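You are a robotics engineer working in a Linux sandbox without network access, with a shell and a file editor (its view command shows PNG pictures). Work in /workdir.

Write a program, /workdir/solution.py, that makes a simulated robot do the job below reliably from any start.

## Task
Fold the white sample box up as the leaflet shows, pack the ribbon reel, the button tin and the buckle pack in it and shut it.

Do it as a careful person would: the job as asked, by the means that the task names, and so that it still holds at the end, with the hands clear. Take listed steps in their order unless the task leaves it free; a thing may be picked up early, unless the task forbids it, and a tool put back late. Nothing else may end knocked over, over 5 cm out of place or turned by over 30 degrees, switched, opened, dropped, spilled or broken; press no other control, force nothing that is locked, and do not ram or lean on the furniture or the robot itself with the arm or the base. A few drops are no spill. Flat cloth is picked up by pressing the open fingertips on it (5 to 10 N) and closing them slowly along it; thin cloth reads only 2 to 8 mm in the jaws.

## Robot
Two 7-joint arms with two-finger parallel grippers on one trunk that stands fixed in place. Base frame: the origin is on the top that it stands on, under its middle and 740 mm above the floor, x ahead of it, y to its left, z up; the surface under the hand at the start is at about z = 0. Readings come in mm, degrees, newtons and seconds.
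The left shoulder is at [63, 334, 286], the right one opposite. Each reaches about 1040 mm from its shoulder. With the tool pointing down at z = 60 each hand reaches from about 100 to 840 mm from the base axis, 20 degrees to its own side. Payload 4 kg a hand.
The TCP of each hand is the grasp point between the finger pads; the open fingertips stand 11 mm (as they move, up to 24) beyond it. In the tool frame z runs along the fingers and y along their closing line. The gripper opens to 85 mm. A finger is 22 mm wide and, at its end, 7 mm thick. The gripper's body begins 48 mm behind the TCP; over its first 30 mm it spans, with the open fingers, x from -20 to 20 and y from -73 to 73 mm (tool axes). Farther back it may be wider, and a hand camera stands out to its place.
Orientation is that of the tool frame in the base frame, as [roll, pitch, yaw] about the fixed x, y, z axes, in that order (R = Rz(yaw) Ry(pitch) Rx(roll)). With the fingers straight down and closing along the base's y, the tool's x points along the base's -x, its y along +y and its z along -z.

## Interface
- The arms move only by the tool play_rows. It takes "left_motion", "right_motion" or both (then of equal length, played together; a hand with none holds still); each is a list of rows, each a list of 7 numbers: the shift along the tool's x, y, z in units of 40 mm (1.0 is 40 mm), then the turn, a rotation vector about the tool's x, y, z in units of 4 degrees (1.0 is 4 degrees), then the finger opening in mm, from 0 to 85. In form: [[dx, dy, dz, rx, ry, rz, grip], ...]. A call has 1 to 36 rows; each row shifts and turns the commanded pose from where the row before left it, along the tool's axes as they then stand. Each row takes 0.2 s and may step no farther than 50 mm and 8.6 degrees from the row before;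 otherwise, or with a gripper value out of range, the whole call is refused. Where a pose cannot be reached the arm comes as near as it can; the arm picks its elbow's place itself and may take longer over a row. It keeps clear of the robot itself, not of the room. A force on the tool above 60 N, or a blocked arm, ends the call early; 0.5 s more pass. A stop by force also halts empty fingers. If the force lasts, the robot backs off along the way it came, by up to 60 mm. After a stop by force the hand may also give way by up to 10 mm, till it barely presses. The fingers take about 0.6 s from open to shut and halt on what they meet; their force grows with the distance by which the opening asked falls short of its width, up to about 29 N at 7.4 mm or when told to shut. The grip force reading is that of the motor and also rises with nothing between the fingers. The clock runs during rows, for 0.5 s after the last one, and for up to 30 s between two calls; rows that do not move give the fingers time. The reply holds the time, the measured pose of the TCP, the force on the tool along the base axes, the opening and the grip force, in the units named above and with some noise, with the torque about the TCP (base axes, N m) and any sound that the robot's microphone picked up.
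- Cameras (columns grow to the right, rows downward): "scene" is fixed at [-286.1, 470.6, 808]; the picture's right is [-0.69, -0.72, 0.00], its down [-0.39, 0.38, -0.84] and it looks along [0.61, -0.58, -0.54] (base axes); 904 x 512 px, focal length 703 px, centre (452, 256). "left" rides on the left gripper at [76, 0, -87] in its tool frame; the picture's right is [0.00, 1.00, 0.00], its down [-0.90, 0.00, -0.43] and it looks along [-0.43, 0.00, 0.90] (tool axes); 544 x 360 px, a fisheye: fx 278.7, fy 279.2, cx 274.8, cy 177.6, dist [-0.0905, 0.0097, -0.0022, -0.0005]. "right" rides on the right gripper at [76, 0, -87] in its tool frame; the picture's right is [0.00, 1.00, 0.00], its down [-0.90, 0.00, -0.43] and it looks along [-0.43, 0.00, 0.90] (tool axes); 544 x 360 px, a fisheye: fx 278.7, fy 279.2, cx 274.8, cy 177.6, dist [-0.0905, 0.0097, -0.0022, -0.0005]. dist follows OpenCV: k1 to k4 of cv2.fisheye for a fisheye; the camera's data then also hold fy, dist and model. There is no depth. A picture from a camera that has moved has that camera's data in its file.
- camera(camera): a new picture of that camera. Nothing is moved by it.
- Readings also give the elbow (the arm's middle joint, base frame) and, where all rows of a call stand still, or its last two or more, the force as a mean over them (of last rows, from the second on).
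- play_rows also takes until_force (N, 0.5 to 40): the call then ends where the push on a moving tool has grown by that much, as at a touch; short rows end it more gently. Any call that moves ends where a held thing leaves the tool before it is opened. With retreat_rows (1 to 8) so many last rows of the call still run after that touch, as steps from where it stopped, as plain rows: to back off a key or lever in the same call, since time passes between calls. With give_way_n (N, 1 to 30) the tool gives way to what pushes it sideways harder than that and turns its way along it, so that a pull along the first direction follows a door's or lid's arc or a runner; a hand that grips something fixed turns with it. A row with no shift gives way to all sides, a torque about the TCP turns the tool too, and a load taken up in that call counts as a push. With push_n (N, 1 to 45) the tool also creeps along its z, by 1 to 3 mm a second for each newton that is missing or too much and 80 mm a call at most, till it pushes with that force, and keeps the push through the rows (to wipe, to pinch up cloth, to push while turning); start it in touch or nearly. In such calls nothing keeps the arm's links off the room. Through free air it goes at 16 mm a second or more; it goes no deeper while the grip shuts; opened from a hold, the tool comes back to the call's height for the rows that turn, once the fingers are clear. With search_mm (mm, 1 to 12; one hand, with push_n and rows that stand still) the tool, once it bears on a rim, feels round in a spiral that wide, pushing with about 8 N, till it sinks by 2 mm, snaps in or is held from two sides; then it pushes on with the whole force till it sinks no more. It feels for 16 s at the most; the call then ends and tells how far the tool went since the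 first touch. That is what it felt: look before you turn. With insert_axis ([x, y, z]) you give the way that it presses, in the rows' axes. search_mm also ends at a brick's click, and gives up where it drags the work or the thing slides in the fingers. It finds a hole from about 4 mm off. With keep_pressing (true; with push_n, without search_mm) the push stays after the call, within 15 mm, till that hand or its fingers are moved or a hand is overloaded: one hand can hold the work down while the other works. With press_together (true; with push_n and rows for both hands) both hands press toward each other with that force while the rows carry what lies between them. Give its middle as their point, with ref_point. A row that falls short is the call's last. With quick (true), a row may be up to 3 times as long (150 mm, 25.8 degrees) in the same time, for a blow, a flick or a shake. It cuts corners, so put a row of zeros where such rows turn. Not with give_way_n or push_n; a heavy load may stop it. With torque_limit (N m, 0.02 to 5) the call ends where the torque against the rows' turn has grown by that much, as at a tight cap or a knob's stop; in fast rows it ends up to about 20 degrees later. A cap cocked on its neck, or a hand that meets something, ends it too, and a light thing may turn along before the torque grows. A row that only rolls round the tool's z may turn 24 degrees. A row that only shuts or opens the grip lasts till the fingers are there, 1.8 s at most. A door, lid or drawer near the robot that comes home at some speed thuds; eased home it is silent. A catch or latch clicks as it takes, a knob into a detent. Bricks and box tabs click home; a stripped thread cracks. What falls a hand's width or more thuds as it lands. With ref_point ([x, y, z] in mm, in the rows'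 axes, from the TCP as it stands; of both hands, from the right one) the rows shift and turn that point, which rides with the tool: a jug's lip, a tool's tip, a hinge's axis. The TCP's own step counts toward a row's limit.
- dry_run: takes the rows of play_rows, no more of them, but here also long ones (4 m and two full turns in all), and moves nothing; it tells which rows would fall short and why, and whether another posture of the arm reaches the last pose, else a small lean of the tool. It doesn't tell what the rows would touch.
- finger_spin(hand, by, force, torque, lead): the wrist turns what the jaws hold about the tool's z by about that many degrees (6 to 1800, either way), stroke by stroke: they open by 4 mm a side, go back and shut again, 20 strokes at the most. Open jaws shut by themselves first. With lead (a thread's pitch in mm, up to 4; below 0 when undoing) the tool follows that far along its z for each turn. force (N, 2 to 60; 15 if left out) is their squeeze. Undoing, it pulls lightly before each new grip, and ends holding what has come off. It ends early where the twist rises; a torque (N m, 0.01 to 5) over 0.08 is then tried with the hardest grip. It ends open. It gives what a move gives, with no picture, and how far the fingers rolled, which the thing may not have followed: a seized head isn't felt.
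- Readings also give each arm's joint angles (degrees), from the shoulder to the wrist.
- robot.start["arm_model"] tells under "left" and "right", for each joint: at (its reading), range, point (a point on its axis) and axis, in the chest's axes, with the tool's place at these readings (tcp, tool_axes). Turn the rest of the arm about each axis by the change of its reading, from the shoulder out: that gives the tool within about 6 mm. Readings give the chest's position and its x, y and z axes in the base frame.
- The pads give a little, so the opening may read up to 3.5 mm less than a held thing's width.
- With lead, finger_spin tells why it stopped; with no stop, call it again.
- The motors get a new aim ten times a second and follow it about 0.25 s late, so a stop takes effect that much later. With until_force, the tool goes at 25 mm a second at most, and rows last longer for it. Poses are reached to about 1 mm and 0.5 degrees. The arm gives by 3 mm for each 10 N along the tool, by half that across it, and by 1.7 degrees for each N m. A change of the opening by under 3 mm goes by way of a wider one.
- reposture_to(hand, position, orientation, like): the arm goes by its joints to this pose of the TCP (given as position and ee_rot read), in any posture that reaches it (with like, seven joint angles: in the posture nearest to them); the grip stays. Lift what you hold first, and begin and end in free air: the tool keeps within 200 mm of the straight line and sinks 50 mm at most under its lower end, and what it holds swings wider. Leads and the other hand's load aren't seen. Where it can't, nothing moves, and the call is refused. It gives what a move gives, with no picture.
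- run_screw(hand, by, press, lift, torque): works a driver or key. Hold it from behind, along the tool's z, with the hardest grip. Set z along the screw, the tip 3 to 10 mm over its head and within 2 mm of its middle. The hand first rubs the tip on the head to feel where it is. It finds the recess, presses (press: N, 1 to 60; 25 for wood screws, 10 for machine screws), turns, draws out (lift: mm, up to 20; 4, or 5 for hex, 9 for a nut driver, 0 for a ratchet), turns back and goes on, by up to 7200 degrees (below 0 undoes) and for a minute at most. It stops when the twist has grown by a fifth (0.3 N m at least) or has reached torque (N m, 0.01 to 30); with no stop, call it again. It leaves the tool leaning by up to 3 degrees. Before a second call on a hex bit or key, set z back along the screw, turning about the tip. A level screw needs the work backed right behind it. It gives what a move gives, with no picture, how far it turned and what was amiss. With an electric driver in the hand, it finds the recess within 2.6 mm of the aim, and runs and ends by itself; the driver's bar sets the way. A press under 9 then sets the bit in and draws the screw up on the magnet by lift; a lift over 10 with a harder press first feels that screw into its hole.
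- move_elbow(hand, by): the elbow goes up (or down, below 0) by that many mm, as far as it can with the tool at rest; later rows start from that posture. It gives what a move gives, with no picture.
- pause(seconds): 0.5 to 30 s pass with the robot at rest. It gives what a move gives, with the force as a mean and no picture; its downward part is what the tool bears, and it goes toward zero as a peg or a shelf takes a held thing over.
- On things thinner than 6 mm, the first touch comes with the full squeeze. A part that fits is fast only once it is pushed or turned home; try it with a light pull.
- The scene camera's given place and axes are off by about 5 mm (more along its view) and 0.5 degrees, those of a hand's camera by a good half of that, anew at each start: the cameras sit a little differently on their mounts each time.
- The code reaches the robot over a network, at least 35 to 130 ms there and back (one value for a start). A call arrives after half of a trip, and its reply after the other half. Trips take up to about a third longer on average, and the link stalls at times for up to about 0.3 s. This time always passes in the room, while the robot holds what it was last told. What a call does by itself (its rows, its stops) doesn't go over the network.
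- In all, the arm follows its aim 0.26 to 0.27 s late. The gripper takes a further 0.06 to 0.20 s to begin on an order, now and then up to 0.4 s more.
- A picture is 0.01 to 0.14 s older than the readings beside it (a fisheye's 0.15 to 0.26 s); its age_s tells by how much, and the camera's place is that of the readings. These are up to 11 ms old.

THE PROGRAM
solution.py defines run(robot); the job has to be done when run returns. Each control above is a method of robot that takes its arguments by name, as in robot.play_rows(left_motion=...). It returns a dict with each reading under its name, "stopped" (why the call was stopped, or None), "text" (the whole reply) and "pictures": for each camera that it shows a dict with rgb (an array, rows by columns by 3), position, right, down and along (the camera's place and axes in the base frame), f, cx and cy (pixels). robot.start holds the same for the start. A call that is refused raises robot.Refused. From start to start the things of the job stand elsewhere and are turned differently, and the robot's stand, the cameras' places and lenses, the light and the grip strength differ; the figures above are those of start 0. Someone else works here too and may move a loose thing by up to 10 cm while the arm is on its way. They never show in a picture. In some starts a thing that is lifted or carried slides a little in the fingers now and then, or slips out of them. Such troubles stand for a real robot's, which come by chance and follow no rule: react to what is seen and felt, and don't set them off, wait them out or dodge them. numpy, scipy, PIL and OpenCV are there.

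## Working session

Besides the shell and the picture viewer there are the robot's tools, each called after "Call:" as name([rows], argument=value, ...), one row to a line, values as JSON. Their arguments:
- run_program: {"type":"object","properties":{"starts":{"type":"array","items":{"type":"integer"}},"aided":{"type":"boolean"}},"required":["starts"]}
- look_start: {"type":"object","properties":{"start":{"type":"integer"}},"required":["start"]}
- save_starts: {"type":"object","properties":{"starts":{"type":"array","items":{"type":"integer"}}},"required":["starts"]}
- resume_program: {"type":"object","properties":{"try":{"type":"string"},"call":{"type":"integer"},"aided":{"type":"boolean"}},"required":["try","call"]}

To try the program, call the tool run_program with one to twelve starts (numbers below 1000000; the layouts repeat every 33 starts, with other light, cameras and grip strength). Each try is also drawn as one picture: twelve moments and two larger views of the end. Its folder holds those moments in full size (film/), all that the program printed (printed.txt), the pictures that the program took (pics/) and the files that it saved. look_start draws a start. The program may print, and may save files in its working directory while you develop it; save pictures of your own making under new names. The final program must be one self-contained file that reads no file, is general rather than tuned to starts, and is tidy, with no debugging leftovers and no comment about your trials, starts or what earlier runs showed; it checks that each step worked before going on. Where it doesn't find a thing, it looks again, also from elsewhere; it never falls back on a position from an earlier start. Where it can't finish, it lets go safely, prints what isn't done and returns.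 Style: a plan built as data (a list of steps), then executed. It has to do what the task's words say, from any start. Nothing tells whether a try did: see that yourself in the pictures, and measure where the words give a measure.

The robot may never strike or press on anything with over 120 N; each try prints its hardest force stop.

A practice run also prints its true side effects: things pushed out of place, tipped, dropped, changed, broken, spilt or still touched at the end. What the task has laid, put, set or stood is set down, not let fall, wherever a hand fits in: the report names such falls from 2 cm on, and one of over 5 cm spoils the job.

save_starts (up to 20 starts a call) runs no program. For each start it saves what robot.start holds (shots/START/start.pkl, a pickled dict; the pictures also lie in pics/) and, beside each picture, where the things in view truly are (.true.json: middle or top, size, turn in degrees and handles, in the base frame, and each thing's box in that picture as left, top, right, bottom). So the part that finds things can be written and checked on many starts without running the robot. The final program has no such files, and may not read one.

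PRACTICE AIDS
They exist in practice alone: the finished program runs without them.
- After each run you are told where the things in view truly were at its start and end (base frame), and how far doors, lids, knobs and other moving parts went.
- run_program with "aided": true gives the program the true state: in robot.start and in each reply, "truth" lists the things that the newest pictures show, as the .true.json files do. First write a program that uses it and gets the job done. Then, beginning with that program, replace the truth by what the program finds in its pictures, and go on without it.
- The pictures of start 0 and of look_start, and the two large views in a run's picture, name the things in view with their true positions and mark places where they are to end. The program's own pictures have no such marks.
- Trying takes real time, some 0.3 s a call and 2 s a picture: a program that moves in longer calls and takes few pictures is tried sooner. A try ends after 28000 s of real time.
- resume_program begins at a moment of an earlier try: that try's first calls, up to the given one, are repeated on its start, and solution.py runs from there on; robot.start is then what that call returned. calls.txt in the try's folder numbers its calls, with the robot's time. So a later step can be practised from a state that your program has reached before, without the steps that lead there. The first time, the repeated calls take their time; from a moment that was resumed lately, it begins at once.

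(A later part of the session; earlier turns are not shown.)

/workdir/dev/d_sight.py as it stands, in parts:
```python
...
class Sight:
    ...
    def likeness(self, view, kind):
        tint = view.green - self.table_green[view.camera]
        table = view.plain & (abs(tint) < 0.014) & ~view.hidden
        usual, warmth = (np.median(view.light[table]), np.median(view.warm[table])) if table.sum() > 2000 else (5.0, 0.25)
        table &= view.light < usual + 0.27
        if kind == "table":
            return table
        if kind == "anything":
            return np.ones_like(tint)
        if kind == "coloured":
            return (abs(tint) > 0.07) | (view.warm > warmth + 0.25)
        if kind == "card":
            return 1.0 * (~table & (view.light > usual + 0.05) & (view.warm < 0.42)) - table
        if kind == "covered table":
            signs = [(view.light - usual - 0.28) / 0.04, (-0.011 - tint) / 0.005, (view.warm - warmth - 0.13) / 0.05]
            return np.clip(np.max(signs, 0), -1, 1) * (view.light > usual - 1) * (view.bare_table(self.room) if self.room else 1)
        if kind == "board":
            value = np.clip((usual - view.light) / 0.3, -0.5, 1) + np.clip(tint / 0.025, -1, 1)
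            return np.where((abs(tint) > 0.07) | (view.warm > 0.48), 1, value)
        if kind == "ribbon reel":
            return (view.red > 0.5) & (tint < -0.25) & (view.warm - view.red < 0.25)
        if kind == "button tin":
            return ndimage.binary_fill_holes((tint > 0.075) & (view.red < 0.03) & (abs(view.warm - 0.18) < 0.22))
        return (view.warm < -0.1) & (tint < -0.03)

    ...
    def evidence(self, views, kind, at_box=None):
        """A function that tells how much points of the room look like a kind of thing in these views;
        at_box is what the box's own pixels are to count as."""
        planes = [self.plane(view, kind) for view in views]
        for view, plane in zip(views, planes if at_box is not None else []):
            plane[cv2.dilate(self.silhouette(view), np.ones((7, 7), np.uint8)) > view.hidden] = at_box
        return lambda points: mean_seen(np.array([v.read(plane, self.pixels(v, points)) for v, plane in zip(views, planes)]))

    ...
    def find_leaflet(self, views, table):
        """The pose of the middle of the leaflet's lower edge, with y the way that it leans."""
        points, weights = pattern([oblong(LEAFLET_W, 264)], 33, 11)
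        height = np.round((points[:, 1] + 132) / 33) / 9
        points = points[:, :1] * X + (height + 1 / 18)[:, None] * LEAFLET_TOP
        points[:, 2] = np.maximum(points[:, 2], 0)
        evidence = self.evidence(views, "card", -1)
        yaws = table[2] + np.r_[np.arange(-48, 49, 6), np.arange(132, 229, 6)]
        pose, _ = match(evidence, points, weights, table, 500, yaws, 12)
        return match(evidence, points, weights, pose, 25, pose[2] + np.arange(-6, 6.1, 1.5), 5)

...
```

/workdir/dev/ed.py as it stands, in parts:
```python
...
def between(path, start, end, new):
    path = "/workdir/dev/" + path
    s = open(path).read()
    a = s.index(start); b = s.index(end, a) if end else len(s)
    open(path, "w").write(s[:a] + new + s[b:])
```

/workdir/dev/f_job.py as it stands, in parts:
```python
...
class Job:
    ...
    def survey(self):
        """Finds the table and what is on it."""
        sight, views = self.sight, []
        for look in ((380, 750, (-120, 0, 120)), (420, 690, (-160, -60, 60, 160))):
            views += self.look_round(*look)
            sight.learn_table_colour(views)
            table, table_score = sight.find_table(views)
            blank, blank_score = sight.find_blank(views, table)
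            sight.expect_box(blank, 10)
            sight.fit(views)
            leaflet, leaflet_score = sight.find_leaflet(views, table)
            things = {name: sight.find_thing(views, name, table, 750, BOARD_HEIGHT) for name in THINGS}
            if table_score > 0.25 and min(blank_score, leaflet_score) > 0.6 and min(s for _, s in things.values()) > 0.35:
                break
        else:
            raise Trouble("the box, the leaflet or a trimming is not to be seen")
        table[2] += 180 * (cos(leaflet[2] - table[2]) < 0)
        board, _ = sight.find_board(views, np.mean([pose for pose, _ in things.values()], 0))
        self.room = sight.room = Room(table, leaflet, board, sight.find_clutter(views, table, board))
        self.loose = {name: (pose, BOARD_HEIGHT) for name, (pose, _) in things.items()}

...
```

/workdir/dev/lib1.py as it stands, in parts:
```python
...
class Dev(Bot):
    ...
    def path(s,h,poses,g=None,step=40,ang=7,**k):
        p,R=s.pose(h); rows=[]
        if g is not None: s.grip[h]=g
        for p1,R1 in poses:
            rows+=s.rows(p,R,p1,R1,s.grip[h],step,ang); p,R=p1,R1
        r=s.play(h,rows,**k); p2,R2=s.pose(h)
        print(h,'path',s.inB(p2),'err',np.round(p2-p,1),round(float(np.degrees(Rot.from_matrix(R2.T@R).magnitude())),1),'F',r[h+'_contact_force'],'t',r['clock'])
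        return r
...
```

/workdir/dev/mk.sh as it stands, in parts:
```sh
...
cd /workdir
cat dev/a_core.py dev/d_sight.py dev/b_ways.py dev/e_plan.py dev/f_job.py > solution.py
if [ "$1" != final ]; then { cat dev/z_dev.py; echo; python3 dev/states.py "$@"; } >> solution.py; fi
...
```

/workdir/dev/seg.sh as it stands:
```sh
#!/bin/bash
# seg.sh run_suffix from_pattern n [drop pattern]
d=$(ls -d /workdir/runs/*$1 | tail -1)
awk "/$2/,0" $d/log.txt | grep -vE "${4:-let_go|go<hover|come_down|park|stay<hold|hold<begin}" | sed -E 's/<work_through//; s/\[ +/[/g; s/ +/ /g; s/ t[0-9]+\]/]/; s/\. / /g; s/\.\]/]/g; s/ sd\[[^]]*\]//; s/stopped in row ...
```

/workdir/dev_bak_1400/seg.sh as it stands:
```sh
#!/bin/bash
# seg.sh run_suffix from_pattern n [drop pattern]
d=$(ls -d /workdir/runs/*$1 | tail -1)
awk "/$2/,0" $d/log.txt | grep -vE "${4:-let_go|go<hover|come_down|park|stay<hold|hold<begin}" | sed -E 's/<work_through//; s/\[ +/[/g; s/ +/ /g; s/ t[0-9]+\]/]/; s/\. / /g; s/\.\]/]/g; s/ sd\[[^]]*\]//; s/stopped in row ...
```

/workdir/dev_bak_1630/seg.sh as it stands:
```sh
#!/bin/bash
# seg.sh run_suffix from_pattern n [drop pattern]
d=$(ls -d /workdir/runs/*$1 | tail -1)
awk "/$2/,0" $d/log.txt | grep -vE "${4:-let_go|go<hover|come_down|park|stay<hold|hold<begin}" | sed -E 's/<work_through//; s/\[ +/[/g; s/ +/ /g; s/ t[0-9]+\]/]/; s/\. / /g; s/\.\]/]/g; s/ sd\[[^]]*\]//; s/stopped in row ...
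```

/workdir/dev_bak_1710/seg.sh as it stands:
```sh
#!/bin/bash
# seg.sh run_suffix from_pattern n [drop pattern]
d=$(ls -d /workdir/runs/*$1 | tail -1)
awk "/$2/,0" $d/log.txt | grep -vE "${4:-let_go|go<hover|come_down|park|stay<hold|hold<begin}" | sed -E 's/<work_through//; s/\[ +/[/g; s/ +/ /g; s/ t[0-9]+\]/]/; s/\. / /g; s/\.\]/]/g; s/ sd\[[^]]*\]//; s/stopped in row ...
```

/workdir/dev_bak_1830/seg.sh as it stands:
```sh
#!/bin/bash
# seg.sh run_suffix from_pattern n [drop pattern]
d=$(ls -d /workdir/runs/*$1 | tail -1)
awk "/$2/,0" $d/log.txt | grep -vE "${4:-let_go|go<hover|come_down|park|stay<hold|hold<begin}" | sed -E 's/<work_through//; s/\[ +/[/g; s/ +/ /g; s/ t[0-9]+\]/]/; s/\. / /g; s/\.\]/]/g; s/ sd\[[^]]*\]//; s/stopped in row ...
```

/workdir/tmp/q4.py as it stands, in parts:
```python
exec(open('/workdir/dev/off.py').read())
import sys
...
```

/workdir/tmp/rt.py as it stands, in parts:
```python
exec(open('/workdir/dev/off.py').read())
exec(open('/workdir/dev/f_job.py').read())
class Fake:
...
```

```bash
cd /workdir; D='let_go|go<hover|stay<hold|hold<begin|reach<|<reach|raise_el|park|release|come_down|travel'; W=170 dev/seg.sh 082_start59 "== fold: left wing" 42 "$D"
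```

```text
== fold: left wing at call 333, box [274.2 287.8 -24.8]
 fit@338 share 0.76 n261 moved[-0.1 -1.2 0.1] ERR[0.1 -1.4 0.3] 
 [340] move<begin L[-117.8 254.7 45.5] F[0.4 -0.9 -0.7] g60 H29 | 
 [343] touch<lift_edge L[-113.9 256.4 21.3] F[0.3 0.7 -0.9] g60 H28 touch | 
 [344] lift_edge<fold L[-104.5 257.1 20.5] F[-7.5 -0 4.3] g63 H28 | 
 [345] lift_edge<fold L[-102.1 258.5 20.7] F[-10.7 1.8 -0.2] g64 H27 | 
 [346] lift_edge<fold L[-101.2 258.9 20.3] F[-12.3 2.1 2 ] g64 H29 | 
 [347] move<lift_edge L[-79.3 257.2 53.4] F[0.3 1.1 0.3] g60 H28 | 
 [348] pause<fold L[-79.5 257 53.3] F[-0.1 -0 -0 ] g60 H27 | 
 [349] move<fold L[-98 255.1 66.9] F[0.3 -0.4 0.4] g60 H28 | 
 [350] move<fold L[-113.9 256.9 26.1] F[0.1 -0.4 0 ] g60 H28 | 
 [351] move<fold L[-47.5 257 32.9] F[0.9 0.1 0.3] g36 H27 | 
 [352] move<fold L[-48.1 255.9 34.2] F[0 0 0.1] g36 H27 | 
 [353] pause<let_set L[-48.1 256.1 34.4] F[-0.1 0 -0.1] g36 H28 | 
 [354] move<let_set L[-86.7 254.8 90.3] F[0.3 -0.1 0.3] g36 H27 | 
 favours -0.89
!! fold: Trouble the left wing has not stayed where it should
 fit@365 share 0.79 n422 moved[-2.8 -3.8 -1 ] ERR[-0.7 -1.2 0.3] 
== fold: right wing at call 365, box [271.3 282.8 -25.7]
 fit@372 share 0.87 n375 moved[0.7 0.3 0 ] ERR[-0.1 -0.9 0.3] 
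 fit@381 share 0.76 n306 moved[1 4.2 -0.1] ERR[-0.1 -1.8 0.2] 
 [383] move<begin L[119.5 255.5 46.1] F[0.6 0.4 -0.4] g60 H37 | 
 [387] touch<lift_edge L[113.2 256.7 21.5] F[-0.3 -0 0.8] g60 H37 touch | 
 [388] lift_edge<fold L[104 257 21] F[4.8 -0 1.6] g62 H37 | 
 [389] lift_edge<fold L[103.1 257.4 20.8] F[9.5 1.5 0 ] g63 H35 | 
 [390] lift_edge<fold L[101.6 258.4 20.7] F[10.4 1.2 0.6] g64 H36 | 
 [391] lift_edge<fold L[100 259.6 20.3] F[10.2 3 0.9] g64 H36 | 
 [392] lift_edge<fold L[99.5 259.7 19.9] F[13.1 1.8 1.8] g64 H36 | 
 [393] move<lift_edge L[80.4 259.5 55.5] F[9.6 1.7 6.4] g64 H37 | rw=54
 [394] pause<fold L[80.1 259.6 55.7] F[9.4 2 5.9] g64 H36 | 
 [395] move<fold L[91.6 253.4 63.2] F[0.4 0.4 -0.1] g61 H37 | rw=26
 [396] move<fold L[115.9 255.2 23.2] F[-0.4 -0.8 0.5] g61 H37 | 
 [397] move<fold L[46.4 258.2 36.2] F[1 0 4.6] g36 H37 | rw=161
 [398] move<fold L[47.8 257.3 34.5] F[1.1 2.3 5 ] g37 H36 | rw=165
 [399] pause<let_set L[47.5 257.2 34 ] F[0.4 2.1 4.4] g37 H36 | 
 [400] move<let_set L[87.1 254.6 86.3] F[-0.1 -0.2 -0.9] g36 H36 | rw=97
 favours 0.96
 fit@403 share 0.68 n268 moved[0.6 2 0.9] ERR[-0.4 -0.7 0.2] 
 search moved [1.4 4.1 1.2]
 fit@403 share 0.69 n267 moved[-0.6 -1.9 -0.2] ERR[-0.2 -0.6 0.2] 
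 search moved [0.8 4 1.1]
 fit@403 share 0.68 n268 moved[0.1 -1.8 -0.1] ERR[-0.2 -0.6 0.2] 
```

```bash
cd /workdir; python3 - <<'E'
import sys; sys.path.insert(0,'/workdir/dev'); from ed import *
between('d_sight.py','        if kind == "card":','        if kind == "covered table":','''        if kind in ("card", "paper"):
            pale = (view.light > usual + (0.05 if kind == "card" else -0.2)) & (abs(tint) < 0.07)
            return 1.0 * (~table & pale & (view.warm < max(0.42, warmth + 0.2))) - table
''')
sub('d_sight.py','self.evidence(views, "card", -1)','self.evidence(views, "paper", -1)')
sub('f_job.py','''        for look in ((380, 750, (-120, 0, 120)), (420, 690, (-160, -60, 60, 160))):''','''        for look, enough in (((380, 750, (-120, 0, 120)), 1), ((420, 690, (-160, -60, 60, 160)), 0.7)):''')
sub('f_job.py','''            if table_score > 0.25 and min(blank_score, leaflet_score) > 0.6 and min(s for _, s in things.values()) > 0.35:''',
'''            if min(table_score / 0.25, blank_score / 0.6, leaflet_score / 0.6, *(s / 0.35 for _, s in things.values())) > enough:''')
E
D='let_go|go<hover|stay<hold|hold<begin|reach<|<reach|raise_el|park|release|come_down|travel|search'; W=170 dev/seg.sh 082_start59 "== swing" 16 "$D" | grep -v "^ fit"; W=170 dev/seg.sh 082_start59 "== shut" 26 "$D"; grep -nE "ERR\[ *-?[0-9]{2}|ERR\[[^]]* -?[0-9]{2}\." runs/082_start59/log.txt | cut -c1-130 | head
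```

```text
== swing up: back at call 425, box [274.2 290.4 -25.4]
 likeliest {'back': 8, 'lid': -8} true {'back': 0, 'lid': 0}
 likeliest {} true {'back': 0, 'lid': 0}
 likeliest {'back': 0, 'lid': 0} true {'back': 0, 'lid': 0}
 likeliest {'back': 0, 'lid': 0} true {'back': 0, 'lid': 0}
 likeliest {'back': 0, 'lid': 0} true {'back': 0, 'lid': 0}
 [446] move<begin L[41.4 306 170.5] F[-0.4 -0.1 0.2] g61 H38 | 
 [447] move<swing_up L[38.9 306.8 41.5] F[0 -0.3 0.1] g61 H38 | 
 [448] move<swing_up L[39.5 301.8 43.1] F[1.8 -2 2.7] g3 H38 | flap=89
 [449] close<swing_up L[39.5 301.5 43.1] F[0.9 -1.2 2.5] g3 H37 | 
 [450] move<swing_up L[38.6 148.9 226.9] F[0.2 1.1 -0.8] g3 H37 | back=57 lid=11 flap=64
== shut: lid at call 524, box [271.6 281.2 -25.4]
 likeliest {} true {'back': 18, 'lid': -2}
 fit@530 share 0.80 n410 moved[-0.2 -0.4 0 ] ERR[-0.6 -1.2 -0.3] 
 likeliest {'back': 16, 'lid': 0} true {'back': 18, 'lid': -2}
 fit@539 share 0.77 n379 moved[0.3 0.6 -0.1] ERR[-0.3 -0.7 -0.4] 
 [541] move<begin L[45.4 337.1 146.9] F[1.1 -0 1.2] g0 H21 | 
 [542] move<shut L[44.9 112.8 52.7] F[0.3 4.1 -0.6] g0 H21 | lbe=90 back=88 rbe=90 lid=-0
 [543] shut L[44.4 99 110 ] F[-1.3 5.3 0.2] g0 H20 touch | lbe=93 back=91 rbe=93 box[274 287 -25] tilt15
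!! shut: Trouble the lid catches on something
 likeliest {} true {'back': 35, 'lid': 0}
 fit@555 share 0.31 n402 moved[1.4 3 -2.5] ERR[36.2 52.3 7.1] lid:21/-0
 likeliest {'back': 40, 'lid': 24} true {'back': 35, 'lid': 0}
 fit@555 share 0.32 n408 moved[-1.6 -2 -0.5] ERR[37.2 56.7 6.2] lid:24/-0
 likeliest {} true {'back': 35, 'lid': 0}
 fit@555 share 0.36 n405 moved[-2.1 -0.6 0.2] ERR[32.6 51.7 0.8] lid:20/-0
 likeliest {'back': 24, 'lid': 40} true {'back': 35, 'lid': 0}
 fit@555 share 0.30 n424 moved[-1.2 -0.5 -3.7] ERR[33.5 48.8 5.9] back:25/35 lid:39/-0
 likeliest {'back': 32, 'lid': 32} true {'back': 35, 'lid': 0}
 fit@555 share 0.33 n411 moved[-2 -3 -0.5] ERR[36.9 55.1 6.1] lid:31/-0
 likeliest {'back': 40, 'lid': -8} true {'back': 35, 'lid': 0}
 fit@555 share 0.68 n412 moved[2.8 0.3 -1.7] ERR[0.5 -0.3 0.9] 
== shut: lid at call 555, box [237.5 231.7 -34.1]
 likeliest {} true {'back': 35, 'lid': 0}
 fit@563 share 0.76 n421 moved[-0.7 0 -0.5] ERR[-0.2 -0.3 0.4] 
 likeliest {} true {'back': 35, 'lid': -1}
 fit@573 share 0.71 n333 moved[1 2.8 0 ] ERR[0.8 1.4 0.5] 
513:  fit@555 share 0.31 n402 moved[ 1.4  3.  -2.5] sd[1.4 1.6 0.6] ERR[36.2 52.3  7.1] lid:21/-0
516:  fit@555 share 0.32 n408 moved[-1.6 -2.  -0.5] sd[1.  1.2 0.5] ERR[37.2 56.7  6.2] lid:24/-0
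519:  fit@555 share 0.36 n405 moved[-2.1 -0.6  0.2] sd[1.  1.3 0.3] ERR[32.6 51.7  0.8] lid:20/-0
521:  fit@555 share 0.30 n424 moved[-1.2 -0.5 -3.7] sd[1.2 1.2 0.6] ERR[33.5 48.8  5.9] back:25/35 lid:39/-0
524:  fit@555 share 0.33 n411 moved[-2.  -3.  -0.5] sd[1.1 1.3 0.5] ERR[36.9 55.1  6.1] lid:31/-0
```

```bash
cd /workdir; ls; ls dev; wc dev/a_core.py dev/d_sight.py dev/b_ways.py dev/e_plan.py dev/f_job.py; cat dev/mk.sh
```

```text
dev
dev_bak_0810
dev_bak_1400
dev_bak_1630
dev_bak_1710
dev_bak_1830
dev_old
pics
runs
shots
solution.py
start0
tmp
a_core.py
arms.pkl
b_ways.py
c_job.py
d_sight.py
e1.py
e2.py
e3.py
e4.py
e_plan.py
ed.py
f_job.py
kin.py
last.sh
layouts.py
lg.sh
lib0.py
lib1.py
mk.sh
off.py
seg.sh
stages.py
states.py
u_wings.py
vis.py
x1.py
x2.py
x3.py
x4.py
x5.py
x6.py
x7.py
x8.py
y1.py
y2.py
y3.py
y4.py
y5.py
y6.py
y7.py
y8.py
y9.py
z_dev.py
   571   3165  24914 dev/a_core.py
   380   2597  21186 dev/d_sight.py
   233   1959  12616 dev/b_ways.py
   255   1811  13536 dev/e_plan.py
   639   3337  30218 dev/f_job.py
  2078  12869 102470 total
#!/bin/bash
# usage: mk.sh final | mk.sh [extra.py] [run_suffix@call ...]
cd /workdir
cat dev/a_core.py dev/d_sight.py dev/b_ways.py dev/e_plan.py dev/f_job.py > solution.py
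if [ "$1" != final ]; then { cat dev/z_dev.py; echo; python3 dev/states.py "$@"; } >> solution.py; fi
python3 -c "import ast;ast.parse(open('solution.py').read())" && (python3 -m pyflakes solution.py 2>/dev/null | head); wc -c solution.py
```

```bash
cd /workdir; cat dev/f_job.py
```

```text
# ---------------------------------------------------------------- the job

class Moved(Exception):
    """Something is not where it was; the step has to be thought over."""


def posed(frame, run, by=np.zeros(3)):
    """Poses of a frame that lies on the table, in the base frame."""
    return [(place(frame, p) + by, spin(frame[2]) @ R, gap) for p, R, gap in run]


def way_start(frame, way):
    return posed(frame, [way.start])[0]


class Job:
    def __init__(self, robot):
        self.arms, self.sight, self.room = Arms(robot), Sight(), None
        self.angles, self.loose, self.packed, self.fallen = {}, {}, {}, set()
        self.held, self.tried, self.origin, self.placed, self.states = None, None, None, False, ()

    @property
    def box(self):
        return self.sight.box

    def run_of(self, way, *names, by=np.zeros(3)):
        return posed(self.box, [pose for name in names for pose in way.runs[name]], by)

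    def toward(self, direction):
        return spin(self.box[2]) @ direction

    def obstacles(self, but=None):
        """Points of the card and of the trimmings that lie about."""
        return np.vstack([place(self.box, card_points(self.angles))]
                         + [thing_points(name, *where) for name, where in self.loose.items() if name != but])

    # ------------------------------------------------------------ looking

    def views(self, cameras=CAMERAS):
        time.sleep(0.4)
        return [View(camera, self.arms.picture(camera), self.arms.balls()) for camera in cameras]

    def look_round(self, radius, height, rolls):
        """Views from high up, all round each hand."""
        arms, views = self.arms, []
        for hand in HANDS:
            arms.rise(hand, radius, height)
        for hand in HANDS:
            for roll in rolls if arms.chart(hand)[5] < 0 else rolls[::-1]:
                arms.play(hand, arms.thin_out(hand, [arms.chart(hand), np.r_[arms.chart(hand)[:5], roll]]))
                views += self.views([hand])
        return views + self.views(["scene"])

    def survey(self):
        """Finds the table and what is on it."""
        sight, views = self.sight, []
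        for look, enough in (((380, 750, (-120, 0, 120)), 1), ((420, 690, (-160, -60, 60, 160)), 0.7)):
            views += self.look_round(*look)
            sight.learn_table_colour(views)
            table, table_score = sight.find_table(views)
            blank, blank_score = sight.find_blank(views, table)
            sight.expect_box(blank, 10)
            sight.fit(views)
            leaflet, leaflet_score = sight.find_leaflet(views, table)
            things = {name: sight.find_thing(views, name, table, 750, BOARD_HEIGHT) for name in THINGS}
            if min(table_score / 0.25, blank_score / 0.6, leaflet_score / 0.6, *(s / 0.35 for _, s in things.values())) > enough:
                break
        else:
            raise Trouble("the box, the leaflet or a trimming is not to be seen")
        table[2] += 180 * (cos(leaflet[2] - table[2]) < 0)
        board, _ = sight.find_board(views, np.mean([pose for pose, _ in things.values()], 0))
        self.room = sight.room = Room(table, leaflet, board, sight.find_clutter(views, table, board))
        self.loose = {name: (pose, BOARD_HEIGHT) for name, (pose, _) in things.items()}

    def expect(self, pose, doubt, angles):
        self.sight.expect_box(pose, doubt)
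        for name, angle in angles.items():
            self.sight.expect_angle(name, angle, 12 if angle < -20 else 4)

    def fit(self, views, doubt):
        """Fits the box and its springy creases to the views.  Gives how well it fits, and the creases' angles."""
        sight = self.sight
        angles = self.angles | sight.likeliest(views, self.states)
        self.expect(self.box, doubt, angles)
        share, count = sight.fit(views)
        return share * (count > 30), angles

    def recognise(self, views, doubt, span):
        """Fits the box where it should be and, unless that fits very well, within span of there.  A poorer fit
        will do where the box seems not to have moved; with none, all stays as it was."""
        sight, fits = self.sight, []
        self.expect(self.box, doubt, self.angles)
        state, spread = sight.state.copy(), sight.spread.copy()
        for reach in (0, 15, span):
            if reach:
                sight.search(views, reach)
            share, angles = self.fit(views, 5 if reach else doubt)
            stayed = np.linalg.norm((self.box - state[:3]) * vec(1, 1, 3)) < 2 * doubt
            fits.append((share + 0.03 * (not reach), share > (0.4 if stayed else 0.52), angles, sight.state, sight.spread))
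            sight.state, sight.spread = state.copy(), spread.copy()
            if share > 0.72:
                break
        _, enough, *estimate = max(fits, key=lambda fit: fit[0])
        if enough:
            self.angles, sight.state, sight.spread = estimate
        return enough

    def locate(self, doubt=4):
        """Measures where the box is from where the hands are."""
        if not self.recognise(self.views(), doubt, 30 if self.held else 120):
            raise Trouble("the box is not to be seen as it should be")

    def confirm(self):
        """Looks at the box once more before a hand goes down to it."""
        before = self.box
        self.locate()
        if np.linalg.norm((self.box - before) * vec(1, 1, 4)) > 18:
            raise Moved

    def check(self, step, felt):
        """Looks whether the card stands as the step should leave it.  If it was felt to bend, less will do."""
        views, undone = self.views(), {name: self.angles.get(name, 0) for name in step.result}
        if self.sight.favours(views, step.result, undone) < (-0.5 if felt else 0.1):
            raise Trouble(f"the {step.name} has not stayed where it should")
        self.angles.update(step.result)
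        self.recognise(views, 4, 30)

    def overview(self, middle):
        """Views of a place from both hands, held high over it as far as they get there."""
        self.let_go()
        views = []
        for hand in HANDS:
            self.park(hand, facing=middle)
            views += self.views([hand])
        return views + self.views(["scene"])

    def find_box(self):
        """Looks for the box from above, in ever wider bounds and with other guesses at its lid.  Tells whether it was seen."""
        known = self.angles
        for span in (120, 120, 300):
            views = self.overview(self.box)
            for guess in [{}] + [state for state in self.states if "lid" in state][15::18]:
                self.angles = known | guess
                if self.recognise(views, 8, span):
                    return True
        self.angles = known
        return False

    def find_thing(self, name, views, span):
        """Measures anew where a trimming lies and tells whether it was seen.  One that fell may lie upside down."""
        for by_colour in (True, False) if name in self.fallen else (True,):
            pose, base = self.loose[name]
            for _ in range(2):
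                pose, score = self.sight.find_thing(views, name, pose, span, base, by_colour)
                assumed, base = base, self.ground_at(pose)
                if score < 0.35 or base == assumed:
                    break
            if score >= 0.35:
                self.loose[name] = pose, base
                return True
        return False

    def ground_at(self, pose):
        point = pose * vec(1, 1, 0)
        if oblong_distance(BOARD, unplace(self.room.board, point)) < 0:
            return BOARD_HEIGHT
        return CARD if oblong_distance(PANELS["floor"][3], unplace(self.box, point)) < 0 else 0.0

    # ------------------------------------------------------------ getting about

    def go(self, hand, p, R, gap, margin=22):
        """Brings a hand to a pose through free air."""
        arms = self.arms
        for behind in (0, 0, 100):
            route = arms.route(hand, p, R, gap, self.room, self.obstacles(arms.carried), margin, behind)
            if route:
                break
            if not (self.held and self.held[0] != hand):
                direct = arms.thin_out(hand, [arms.chart(hand), to_chart(hand, p[None], R[None])[0]])
                self.park(other(hand), arm_balls(hand, [(*pose, gap) for pose in direct[::-3]]))
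        else:
            raise Barred(f"there is no free path for the {hand} hand")
        if not arms.travel(hand, [(*pose, gap) for pose in route]):
            raise Trouble(f"the {hand} hand was stopped on its way")
        arms.reach(hand, p, R, 3)

    def hover(self, hand, pose, up=90, margin=22):
        """Brings a hand as far above a pose as it gets with ease, for its camera to look."""
        p, R, gap = pose
        others = self.arms.centres(other(hand))
        ways = [Way((up - h) / 25, at=[(p + h * Z, R, gap)]) for h in np.linspace(0, up, 4)]
        free = [way.start for _, way, balls in rate(hand, ways, np.zeros(3), self.room)
                if ball_gap(balls, ARM_RADII, others, ARM_RADII)[0] > 25]
        self.go(hand, *(free[0] if free else pose), margin)

    def park(self, hand, keep_off=np.zeros((0, 3)), facing=None):
        """Takes a hand up, out of the way of the other arm and of these balls, or to where it sees a place."""
        arms = self.arms
        here = arms.chart(hand)
        rolls = [np.clip(here[5], -120, 120)] if facing is None else (-135, -45, 45, 135)
        C = np.array(list(product(range(-160, 161, 10), (300, 380, 460, 540), (610, 700), [0], [0], rolls)))
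        P, R = from_chart(hand, C)
        joints, elbow, _ = posture(hand, P, R)
        balls = arm_centres(hand, hand_centres(P, R, arms.gap[hand]), elbow)
        others = np.vstack([arms.centres(other(hand))[0], keep_off.reshape(-1, 3)])
        cost = (np.linalg.norm((C - here) * CHART_SCALE, axis=1) / 200 + shortfall(joints, 30)
                + shortfall(self.room.clearance(balls) - 25, 40) + 3 * shortfall(ball_gap(balls, ARM_RADII, others, ARM_RADII) - 30, 110))
        if facing is not None:
            cost += np.linalg.norm((P - 170 * R[:, :, 0] - facing)[:, :2], axis=1) / 25 + arms.random.uniform(0, 3, len(C))
        for i in np.argsort(cost)[:8]:
            route = np.isfinite(cost[i]) and arms.route(hand, P[i], R[i], arms.gap[hand], self.room, self.obstacles())
            if route and arms.travel(hand, route):
                return

    def make_room(self, hand, poses, also=np.zeros((0, 3))):
        """Parks the other hand if it is where this one has to go, or where the box will pass."""
        balls, others = arm_balls(hand, poses), self.arms.centres(other(hand))
        if ball_gap(others, ARM_RADII, balls, ARM_RADII)[0] < 60 or len(also) and ball_gap(others, ARM_RADII, also, [0])[0] < 40:
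            self.park(other(hand), balls)

    def let_go(self):
        """The pressing hand aims well below the table, so it rises straight until it is free."""
        if self.held:
            hand, self.held = self.held[0], None
            p, R = self.arms.pose(hand)
            self.arms.shift(hand, 38 * Z)
            self.arms.play(hand, [(p - 45 * R[:, 2], R)])

    def come_down(self, hand, way):
        """Puts the shut fingers on the card."""
        self.hover(hand, way_start(self.box, way), 60)
        self.confirm()
        above, (p, R, _) = self.run_of(way, "down")
        self.arms.move(hand, [above])
        self.arms.reach(hand, p + 12 * Z, R, 1.5)
        if not self.arms.touch(hand, -20 * Z) or abs(self.arms.pose(hand)[0][2] - p[2]) > 6:
            raise Trouble("the card is not felt where it should be")
        self.held = hand, way

    def hold(self, hand, way, force):
        """Presses the card down and keeps it so."""
        arms = self.arms
        self.come_down(hand, way)
        for force in (force, 0.75 * force, 0.55 * force):
            blocked = arms.stay(hand, 4, push=-force * Z, keep_pressing=True)
            for _ in range(3):
                aside = arms.force(hand) * vec(1, 1, 0)
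                if not blocked and np.linalg.norm(aside) > 2.5:
                    blocked = arms.shift(hand, 0.6 * aside, push=-force * Z, keep_pressing=True)
            if not blocked:
                return
            way.cost += 1
        raise Trouble("the box can't be held down")

    def begin(self, step, force=38):
        """Picks the hands and a way, holds the box down and brings the working hand to the way's start.
        Where the holding arm would bar its path, the working hand goes first."""
        _, hand, way, hold = choose(step, self.box, self.room, self.held)
        self.tried = hold
        if self.held != (other(hand), hold):
            self.let_go()
            self.make_room(other(hand), self.run_of(hold, "down"))
            self.hold(other(hand), hold, force)
        try:
            self.hover(hand, way_start(self.box, way))
        except Barred:
            way.cost += 1
            self.let_go()
            self.hover(hand, way_start(self.box, way), 30)
            self.hold(other(hand), hold, force)
            self.hover(hand, way_start(self.box, way), 30)
        self.confirm()
        self.tried = way
        if not self.arms.can_follow(hand, self.run_of(way, *way.runs)):
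            raise Trouble(f"the {hand} hand would fall short")
        self.arms.move(hand, [way_start(self.box, way)])
        return hand, way

    # ------------------------------------------------------------ sliding the box

    def slide(self, legs):
        arms = self.arms
        self.let_go()
        for hand, grip, path in legs:
            swept = place_each(path, raised(self.angles)[::5]).reshape(-1, 3)
            self.make_room(hand, [posed(pose, grip.runs["down"])[k] for pose in path for k in (0, 1)], swept)
            if grip.start[2] == 0:
                self.drag(hand, grip, path)
                return
            self.hover(hand, way_start(self.box, grip))
            self.confirm()
            above, at = self.run_of(grip, "down")
            arms.reach(hand, *above[:2], 1.5)
            if arms.play(hand, [at], until_force=5):
                raise Trouble("the fingers don't get round the wall")
            if not 0.8 < arms.close(hand) < 16:
                raise Trouble("the wall is not in the fingers")
            fading = np.clip(1 - np.arange(len(path)) / min(4, len(path) - 1), 0, 1)
            path = path + fading[:, None] * (self.box - path[0])
            for part in np.array_split(path[1:], len(path) // 12 + 1):
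                poses = [(*posed(pose, grip.runs["down"])[1][:2], 0) for pose in part]
                stopped = arms.play(hand, poses)
                p, R = arms.pose(hand)
                yaw = part[-1, 2] + wrap(bearing((R @ grip.R[-1].T)[:, 0]) - part[-1, 2])
                self.sight.expect_box(p * vec(1, 1, 0) - spin(yaw) @ grip.P[-1] * vec(1, 1, 0) + yaw * Z, 5)
                if stopped or np.linalg.norm(arms.force(hand)[:2]) > 10:
                    raise Trouble("the box catches on something")
< truncated lines 310-315 >
...t three quarters."""
        self.come_down(hand, grip)
        self.arms.stay(hand, 3, push=-22 * Z)
        for move in np.diff(path, axis=0):
            self.arms.shift(hand, move / 0.77, step=10, push=-22 * Z)
        self.let_go()
        self.sight.expect_box(self.box + path[-1] - path[0], 10)
        self.find_box()

    def next_step(self, todo):
        """The easiest of the steps that are due; where none is easy, the box is slid to a better place."""
        for step in todo:
            if step.action == "pack" and not step.ways:
                self.plan_packing(step, todo)
        for _ in range(4):
            due = [step for step in todo if step.stage == todo[0].stage]
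            costs = [choose(step, self.box, self.room, self.held)[0] + 2 * step.troubles for step in due]
            step, walls = due[int(np.argmin(costs))], bool(wall_ways(self.angles))
            cost = min(costs) - 2 * step.troubles
            if walls and not self.placed:
                cost = max(choose(later, self.box, self.room, roughly=True)[0] for later in todo)
            self.placed = walls
            if cost < (5 if walls else 8):
                return step
            legs = best_slide(todo, self.box, self.angles, self.room, self.arms.random)
            if legs:
                self.slide(legs)
            elif np.isfinite(min(costs)):
                return step
        raise Trouble("the hands can't get at the box")

    # ------------------------------------------------------------ folding

    def lift_edge(self, hand, way, inward, force):
        """Presses a fingertip against a flat panel's edge and slowly carries it up by friction.  Gives how far
        off its expected place the edge was."""
        arms, inward = self.arms, self.toward(inward)
        arms.reach(hand, *self.run_of(way, "near")[-1][:2])
        arms.touch(hand, -7 * Z, 2)
        arms.shift(hand, 12 * inward - 1.2 * Z, step=5)
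        for _ in range(5):
            felt = arms.force(hand)
            missing = force + felt @ inward
            if missing < 2.5 and felt[2] > 1.5:
                break
            arms.shift(hand, min(missing / 2, 5) * inward + np.clip(felt[2] - 4, -3, 6) / 3.3 * Z)
        off = arms.pose(hand)[0] - self.run_of(way, "lift")[0][0]
        arms.move(hand, self.run_of(way, "lift", by=off + 1.5 * Z)[1:], step=3)
        return off * vec(1, 1, 0)

    def let_set(self, hand, way, step, seconds=3):
        """Keeps a crease bent until it has set, then lets it spring back and looks at it."""
        felt = np.linalg.norm(self.arms.pause(hand, seconds)) > 1
        self.arms.move(hand, self.run_of(way, "away"))
        self.check(step, felt)

    def fold(self, step):
        """Bends a panel well past upright, as it springs back."""
        hand, way = self.begin(step)
        off = self.lift_edge(hand, way, -PANELS[step.name][2], 14)
        self.arms.pause(hand, 2)
        for run in ("off", "beside"):
            self.arms.move(hand, self.run_of(way, run))
        self.arms.move(hand, self.run_of(way, "under", by=off / 2) + self.run_of(way, "over"))
        self.arms.move(hand, self.run_of(way, "over")[-1:])
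        self.let_set(hand, way, step, 4)

    def tuck_in(self, step):
        arms = self.arms
        hand, way = self.begin(step)
        arms.move(hand, self.run_of(way, "near", "sweep"))
        felt = np.linalg.norm(arms.pause(hand, 3)[:2]) > 0.28
        arms.move(hand, self.run_of(way, "away"))
        self.check(step, felt)

    def curl(self, step):
        """Bends the front wall's lower crease first and its top one next, so that the inner one won't take all the bend."""
        arms = self.arms
        hand, way = self.begin(step)
        for force in (14, 9, 15, 9):
            if self.angles.get("front", 0) < 12:
                self.lift_edge(hand, way, Y, force)
                self.angles["front"] = 17 * (np.linalg.norm(arms.pause(hand, 3)) > 1)
                arms.move(hand, self.run_of(way, "down"))
                self.locate()
        if self.angles["front"] < 12:
            raise Trouble("the front wall's edge keeps slipping off the finger")
        arms.move(hand, self.run_of(way, "curl")[:1] * 3 + self.run_of(way, "curl"))
        self.let_set(hand, way, step, 4)

    def lock(self, step):
        """Rolls the inner wall over the ears and presses it home till its two tabs click into the floor."""
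        arms = self.arms
        hand, way = self.begin(step)
        state = "standing" if self.angles["front"] > 80 else "sprung" if self.angles["inner"] else "curled"
        stopped = arms.play(hand, self.run_of(way, state, "down"), until_force=28)
        self.angles["inner"] = 0 if stopped and state == "sprung" else 35
        if stopped or arms.play(hand, self.run_of(way, "pinch"), step=4) or arms.close(hand) > 28:
            raise Trouble("the inner wall does not go down")
        for _ in range(4):
            if arms.reply[hand + "_finger_gap"] > 11.5:
                arms.shift(hand, self.toward(-6 * Y), step=2)
        if arms.reply[hand + "_finger_gap"] > 13:
            raise Trouble("the inner wall does not go home")
        arms.set_gap(hand, 30)
        arms.shift(hand, 50 * Z)
        for pose in self.run_of(way, "top"):
            arms.move(hand, [pose] * 3)
            arms.touch(hand, -15 * Z, 3)
            arms.stay(hand, 8, push=-22 * Z)
            arms.shift(hand, 20 * Z)
            if arms.clicks > 1:
                break
        arms.shift(hand, 40 * Z)
        self.check(step, arms.clicks > 0)
        if arms.clicks < 2 and step.troubles < 3:
            raise Trouble("the tabs have not clicked in")

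    def swing_up(self, step):
        """Bends the back wall up, with the lid."""
        arms = self.arms
        hand, way = self.begin(step)
        arms.move(hand, self.run_of(way, "near"))
        arms.move(hand, self.run_of(way, "grip") * 2)
        if not 0.8 < arms.close(hand) < 8:
            raise Trouble("the lid's flap is not in the fingers")
        arms.move(hand, self.run_of(way, "swing"))
        self.let_set(hand, way, step)

    def shut(self, step):
        """One hand pushes the lid over near its hinge; the other one holds the box and leads the flap in."""
        arms = self.arms
        hand, way = self.begin(step, 20)
        arms.move(hand, self.run_of(way, "near", "up"), step=25)
        if arms.force(other(hand))[2] < 6:
            raise Trouble("the box has slipped from under the holding hand")
        self.angles.update(back=40, lid=20)
        if arms.play(hand, self.run_of(way, "over"), until_force=13):
            raise Trouble("the lid catches on something")
        self.angles.update(back=70, lid=50)
        (helper, guide), self.held = self.held, None
        arms.move(helper, self.run_of(guide, "ready"))
        arms.move(hand, self.run_of(way, "lower"))
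        arms.move(helper, self.run_of(guide, "guide"))
        for pose, back_off in zip(self.run_of(way, "tuck"), self.run_of(guide, "yielding")):
            arms.play(hand, [pose], until_force=11)
            arms.move(helper, [back_off])
        for pose in self.run_of(way, "home"):
            if arms.play(hand, [pose], until_force=9) and arms.pose(hand)[0][2] > pose[0][2] + 6.5:
                raise Trouble("the flap does not go in")
        arms.pause(hand, 5)
        arms.shift(hand, 40 * Z)
        self.make_room(hand, self.run_of(way, "front"))
        p, R, _ = self.run_of(way, "front")[0]
        arms.move(hand, [(p + 40 * Z, R)])
        arms.touch(hand, -46 * Z, 2)
        proud = arms.pose(hand)[0][2] - p[2]
        arms.shift(hand, 50 * Z)
        if proud > 4:
            raise Trouble("the lid has not gone home")
        self.angles.update(step.result)
        if not self.find_box() or min(self.angles["back"], self.angles["lid"]) < 80:
            raise Trouble("the lid is not seen to stay shut")

    # ------------------------------------------------------------ packing

    def plan_packing(self, step, todo):
        """The ways to pack a thing, with the box and the other things as they will be by then."""
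        earlier = [s for s in todo if s.stage < step.stage]
        angles = self.angles | {name: a for s in earlier for name, a in s.result.items()}
        packed = self.packed | {s.name: np.r_[SLOTS[s.name][:2], 90] for s in earlier if s.name in SLOTS}
        card = np.vstack([raised(angles)] + [thing_points(name, pose, CARD) for name, pose in packed.items()])
        around = [thing_points(name, *where) for name, where in self.loose.items() if name != step.name and name not in packed]
        around = np.vstack([*around, place(self.box, raised(self.angles)) if not earlier else [-1000 * Z]])
        step.ways = carry_ways(step.name, *self.loose[step.name], around, card, self.room)

    def pick_up(self, hand, name, pick):
        arms = self.arms
        before = self.loose[name][0]
        self.make_room(hand, posed(before, pick.runs["down"]))
        self.hover(hand, way_start(before, pick), 30)
        if not self.find_thing(name, self.views([hand]), 130):
            raise Trouble(f"the {name} is not where it was")
        pose = self.loose[name][0]
        pose[2] = before[2] + (pose[2] - before[2] + 90) % 180 - 90
        if np.linalg.norm((pose - before) * vec(1, 1, 1.5)) > 15:
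            raise Moved
        above, (p, R, _) = run = posed(pose, pick.runs["down"])
        arms.move(hand, [above])
        arms.reach(hand, p + 28 * Z, R)
        if arms.play(hand, [(p, R)], until_force=4) and arms.pose(hand)[0][2] > p[2] + 4:
            raise Trouble(f"the fingers don't get round the {name}")
        if min(abs(2 * THINGS[name].max(0) - 1.5 - arms.close(hand))) > 5:
            raise Trouble(f"the {name} is not in the fingers")
        arms.carried, self.origin = name, (hand, run)
        arms.shift(hand, 75 * Z, step=25)

    def feel_load(self, hand):
        """Makes sure that the hand still has what it picked up."""
        arms, name = self.arms, self.arms.carried
        if name and arms.reply[hand + "_finger_gap"] < 30:
            arms.carried, below = None, arms.pose(hand)[0] * vec(1, 1, 0)
            self.loose[name] = below, self.ground_at(below)
            self.fallen.add(name)
            raise Trouble(f"the {name} slipped from the fingers")

    def carry_over(self, hand, run):
        self.feel_load(hand)
        self.make_room(hand, run)
        try:
            self.hover(hand, (*run[0][:2], 0.0), 30, 40)
        finally:
            self.feel_load(hand)

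    def set_down(self, hand, run):
        """Lets go of what a hand carries only once it is felt to rest."""
        arms = self.arms
        above, (p, R, gap) = run
        try:
            arms.move(hand, [above[:2]])
            arms.reach(hand, p + 22 * Z, R, 1.5)
            if not arms.touch(hand, -30 * Z, 2):
                raise Trouble(f"the {arms.carried} does not come to rest")
        finally:
            self.feel_load(hand)
        arms.set_gap(hand, gap)
        arms.carried = None
        arms.shift(hand, 90 * Z, step=25)

    def seek(self, name):
        """Looks for a thing from higher up, in ever wider bounds."""
        for span in (150, 400, 800):
            if self.find_thing(name, self.overview(self.loose[name][0]), span):
                return
        raise Trouble(f"the {name} is not to be seen")

    def pack(self, step):
        name = step.name
        self.let_go()
        _, hand, way, _ = choose(step, self.box, self.room)
        step.ways = ()
        self.pick_up(hand, name, way.pick)
        self.carry_over(hand, self.run_of(way, "down"))
        self.locate()
        self.set_down(hand, self.run_of(way, "down"))
        self.loose[name] = np.r_[place(self.box, SLOTS[name])[:2], self.box[2] + 90], CARD
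        self.find_thing(name, self.views([hand]), 60)
        if not self.count_as_packed(name):
            raise Trouble(f"the {name} is not in the box")

    def count_as_packed(self, name):
        """Takes a thing off the list of loose ones, if it lies in the box."""
        if name in self.loose and self.loose[name][1] == CARD:
            pose, _ = self.loose.pop(name)
            self.packed[name] = np.r_[unplace(self.box, pose * vec(1, 1, 0))[:2], pose[2] - self.box[2]]
        return name in self.packed

    # ------------------------------------------------------------ the whole

    def release(self):
        """Puts back what a hand carries, and takes both hands off the box."""
        arms = self.arms
        if arms.carried:
            self.carry_over(*self.origin)
            self.set_down(*self.origin)
        for hand in HANDS:
            if self.held and self.held[0] == hand:
                continue
            if arms.reply[hand + "_finger_gap"] > arms.gap[hand] + 0.8:
                arms.set_gap(hand, min(arms.reply[hand + "_finger_gap"] + 20, 85))
            arms.shift(hand, np.clip(110 - arms.pose(hand)[0][2], 0, 80) * Z)
        self.let_go()

    def start_afresh(self, step):
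        self.release()
        for hand in filter(self.arms.turned_over, HANDS):
            self.arms.rise(hand, 380, 750)
        self.find_box()
        if step.name in self.loose:
            step.ways = ()
            self.seek(step.name)

    def work_through(self, todo):
        """Takes the steps off the list as they get done."""
        self.survey()
        setbacks, upset = 0, None
        while todo:
            step, self.tried = todo[0], None
            try:
                if upset:
                    self.start_afresh(upset)
                step = self.next_step(todo)
                self.states = step.states
                getattr(self, step.action)(step)
                todo.remove(step)
                upset = None
            except (Moved, Trouble) as trouble:
                setbacks, upset = setbacks + 1, step
                step.troubles += isinstance(trouble, Trouble)
                if self.tried and isinstance(trouble, Trouble):
                    self.tried.cost += 1.5
                if step.troubles > 2 and self.count_as_packed(step.name):
                    print(f"The {step.name} fell over the box and is left as it lies: {trouble}.")
                    todo.remove(step)
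                elif step.troubles > 5 or setbacks > 30:
                    raise Trouble(str(trouble) or "things keep moving")

    def withdraw(self):
        if self.room:
            self.release()
            for hand in HANDS:
                self.park(hand)


def run(robot):
    job, todo = Job(robot), make_plan()
    try:
        job.work_through(todo)
        print("The box is folded, packed and shut.")
    except (Trouble, robot.Refused) as trouble:
        print(f"Stopped: {trouble}.  Not done: {', '.join(map(str, todo))}.")
    try:
        job.withdraw()
    except (Trouble, robot.Refused) as trouble:
        print(f"The hands are not clear: {trouble}.")
```

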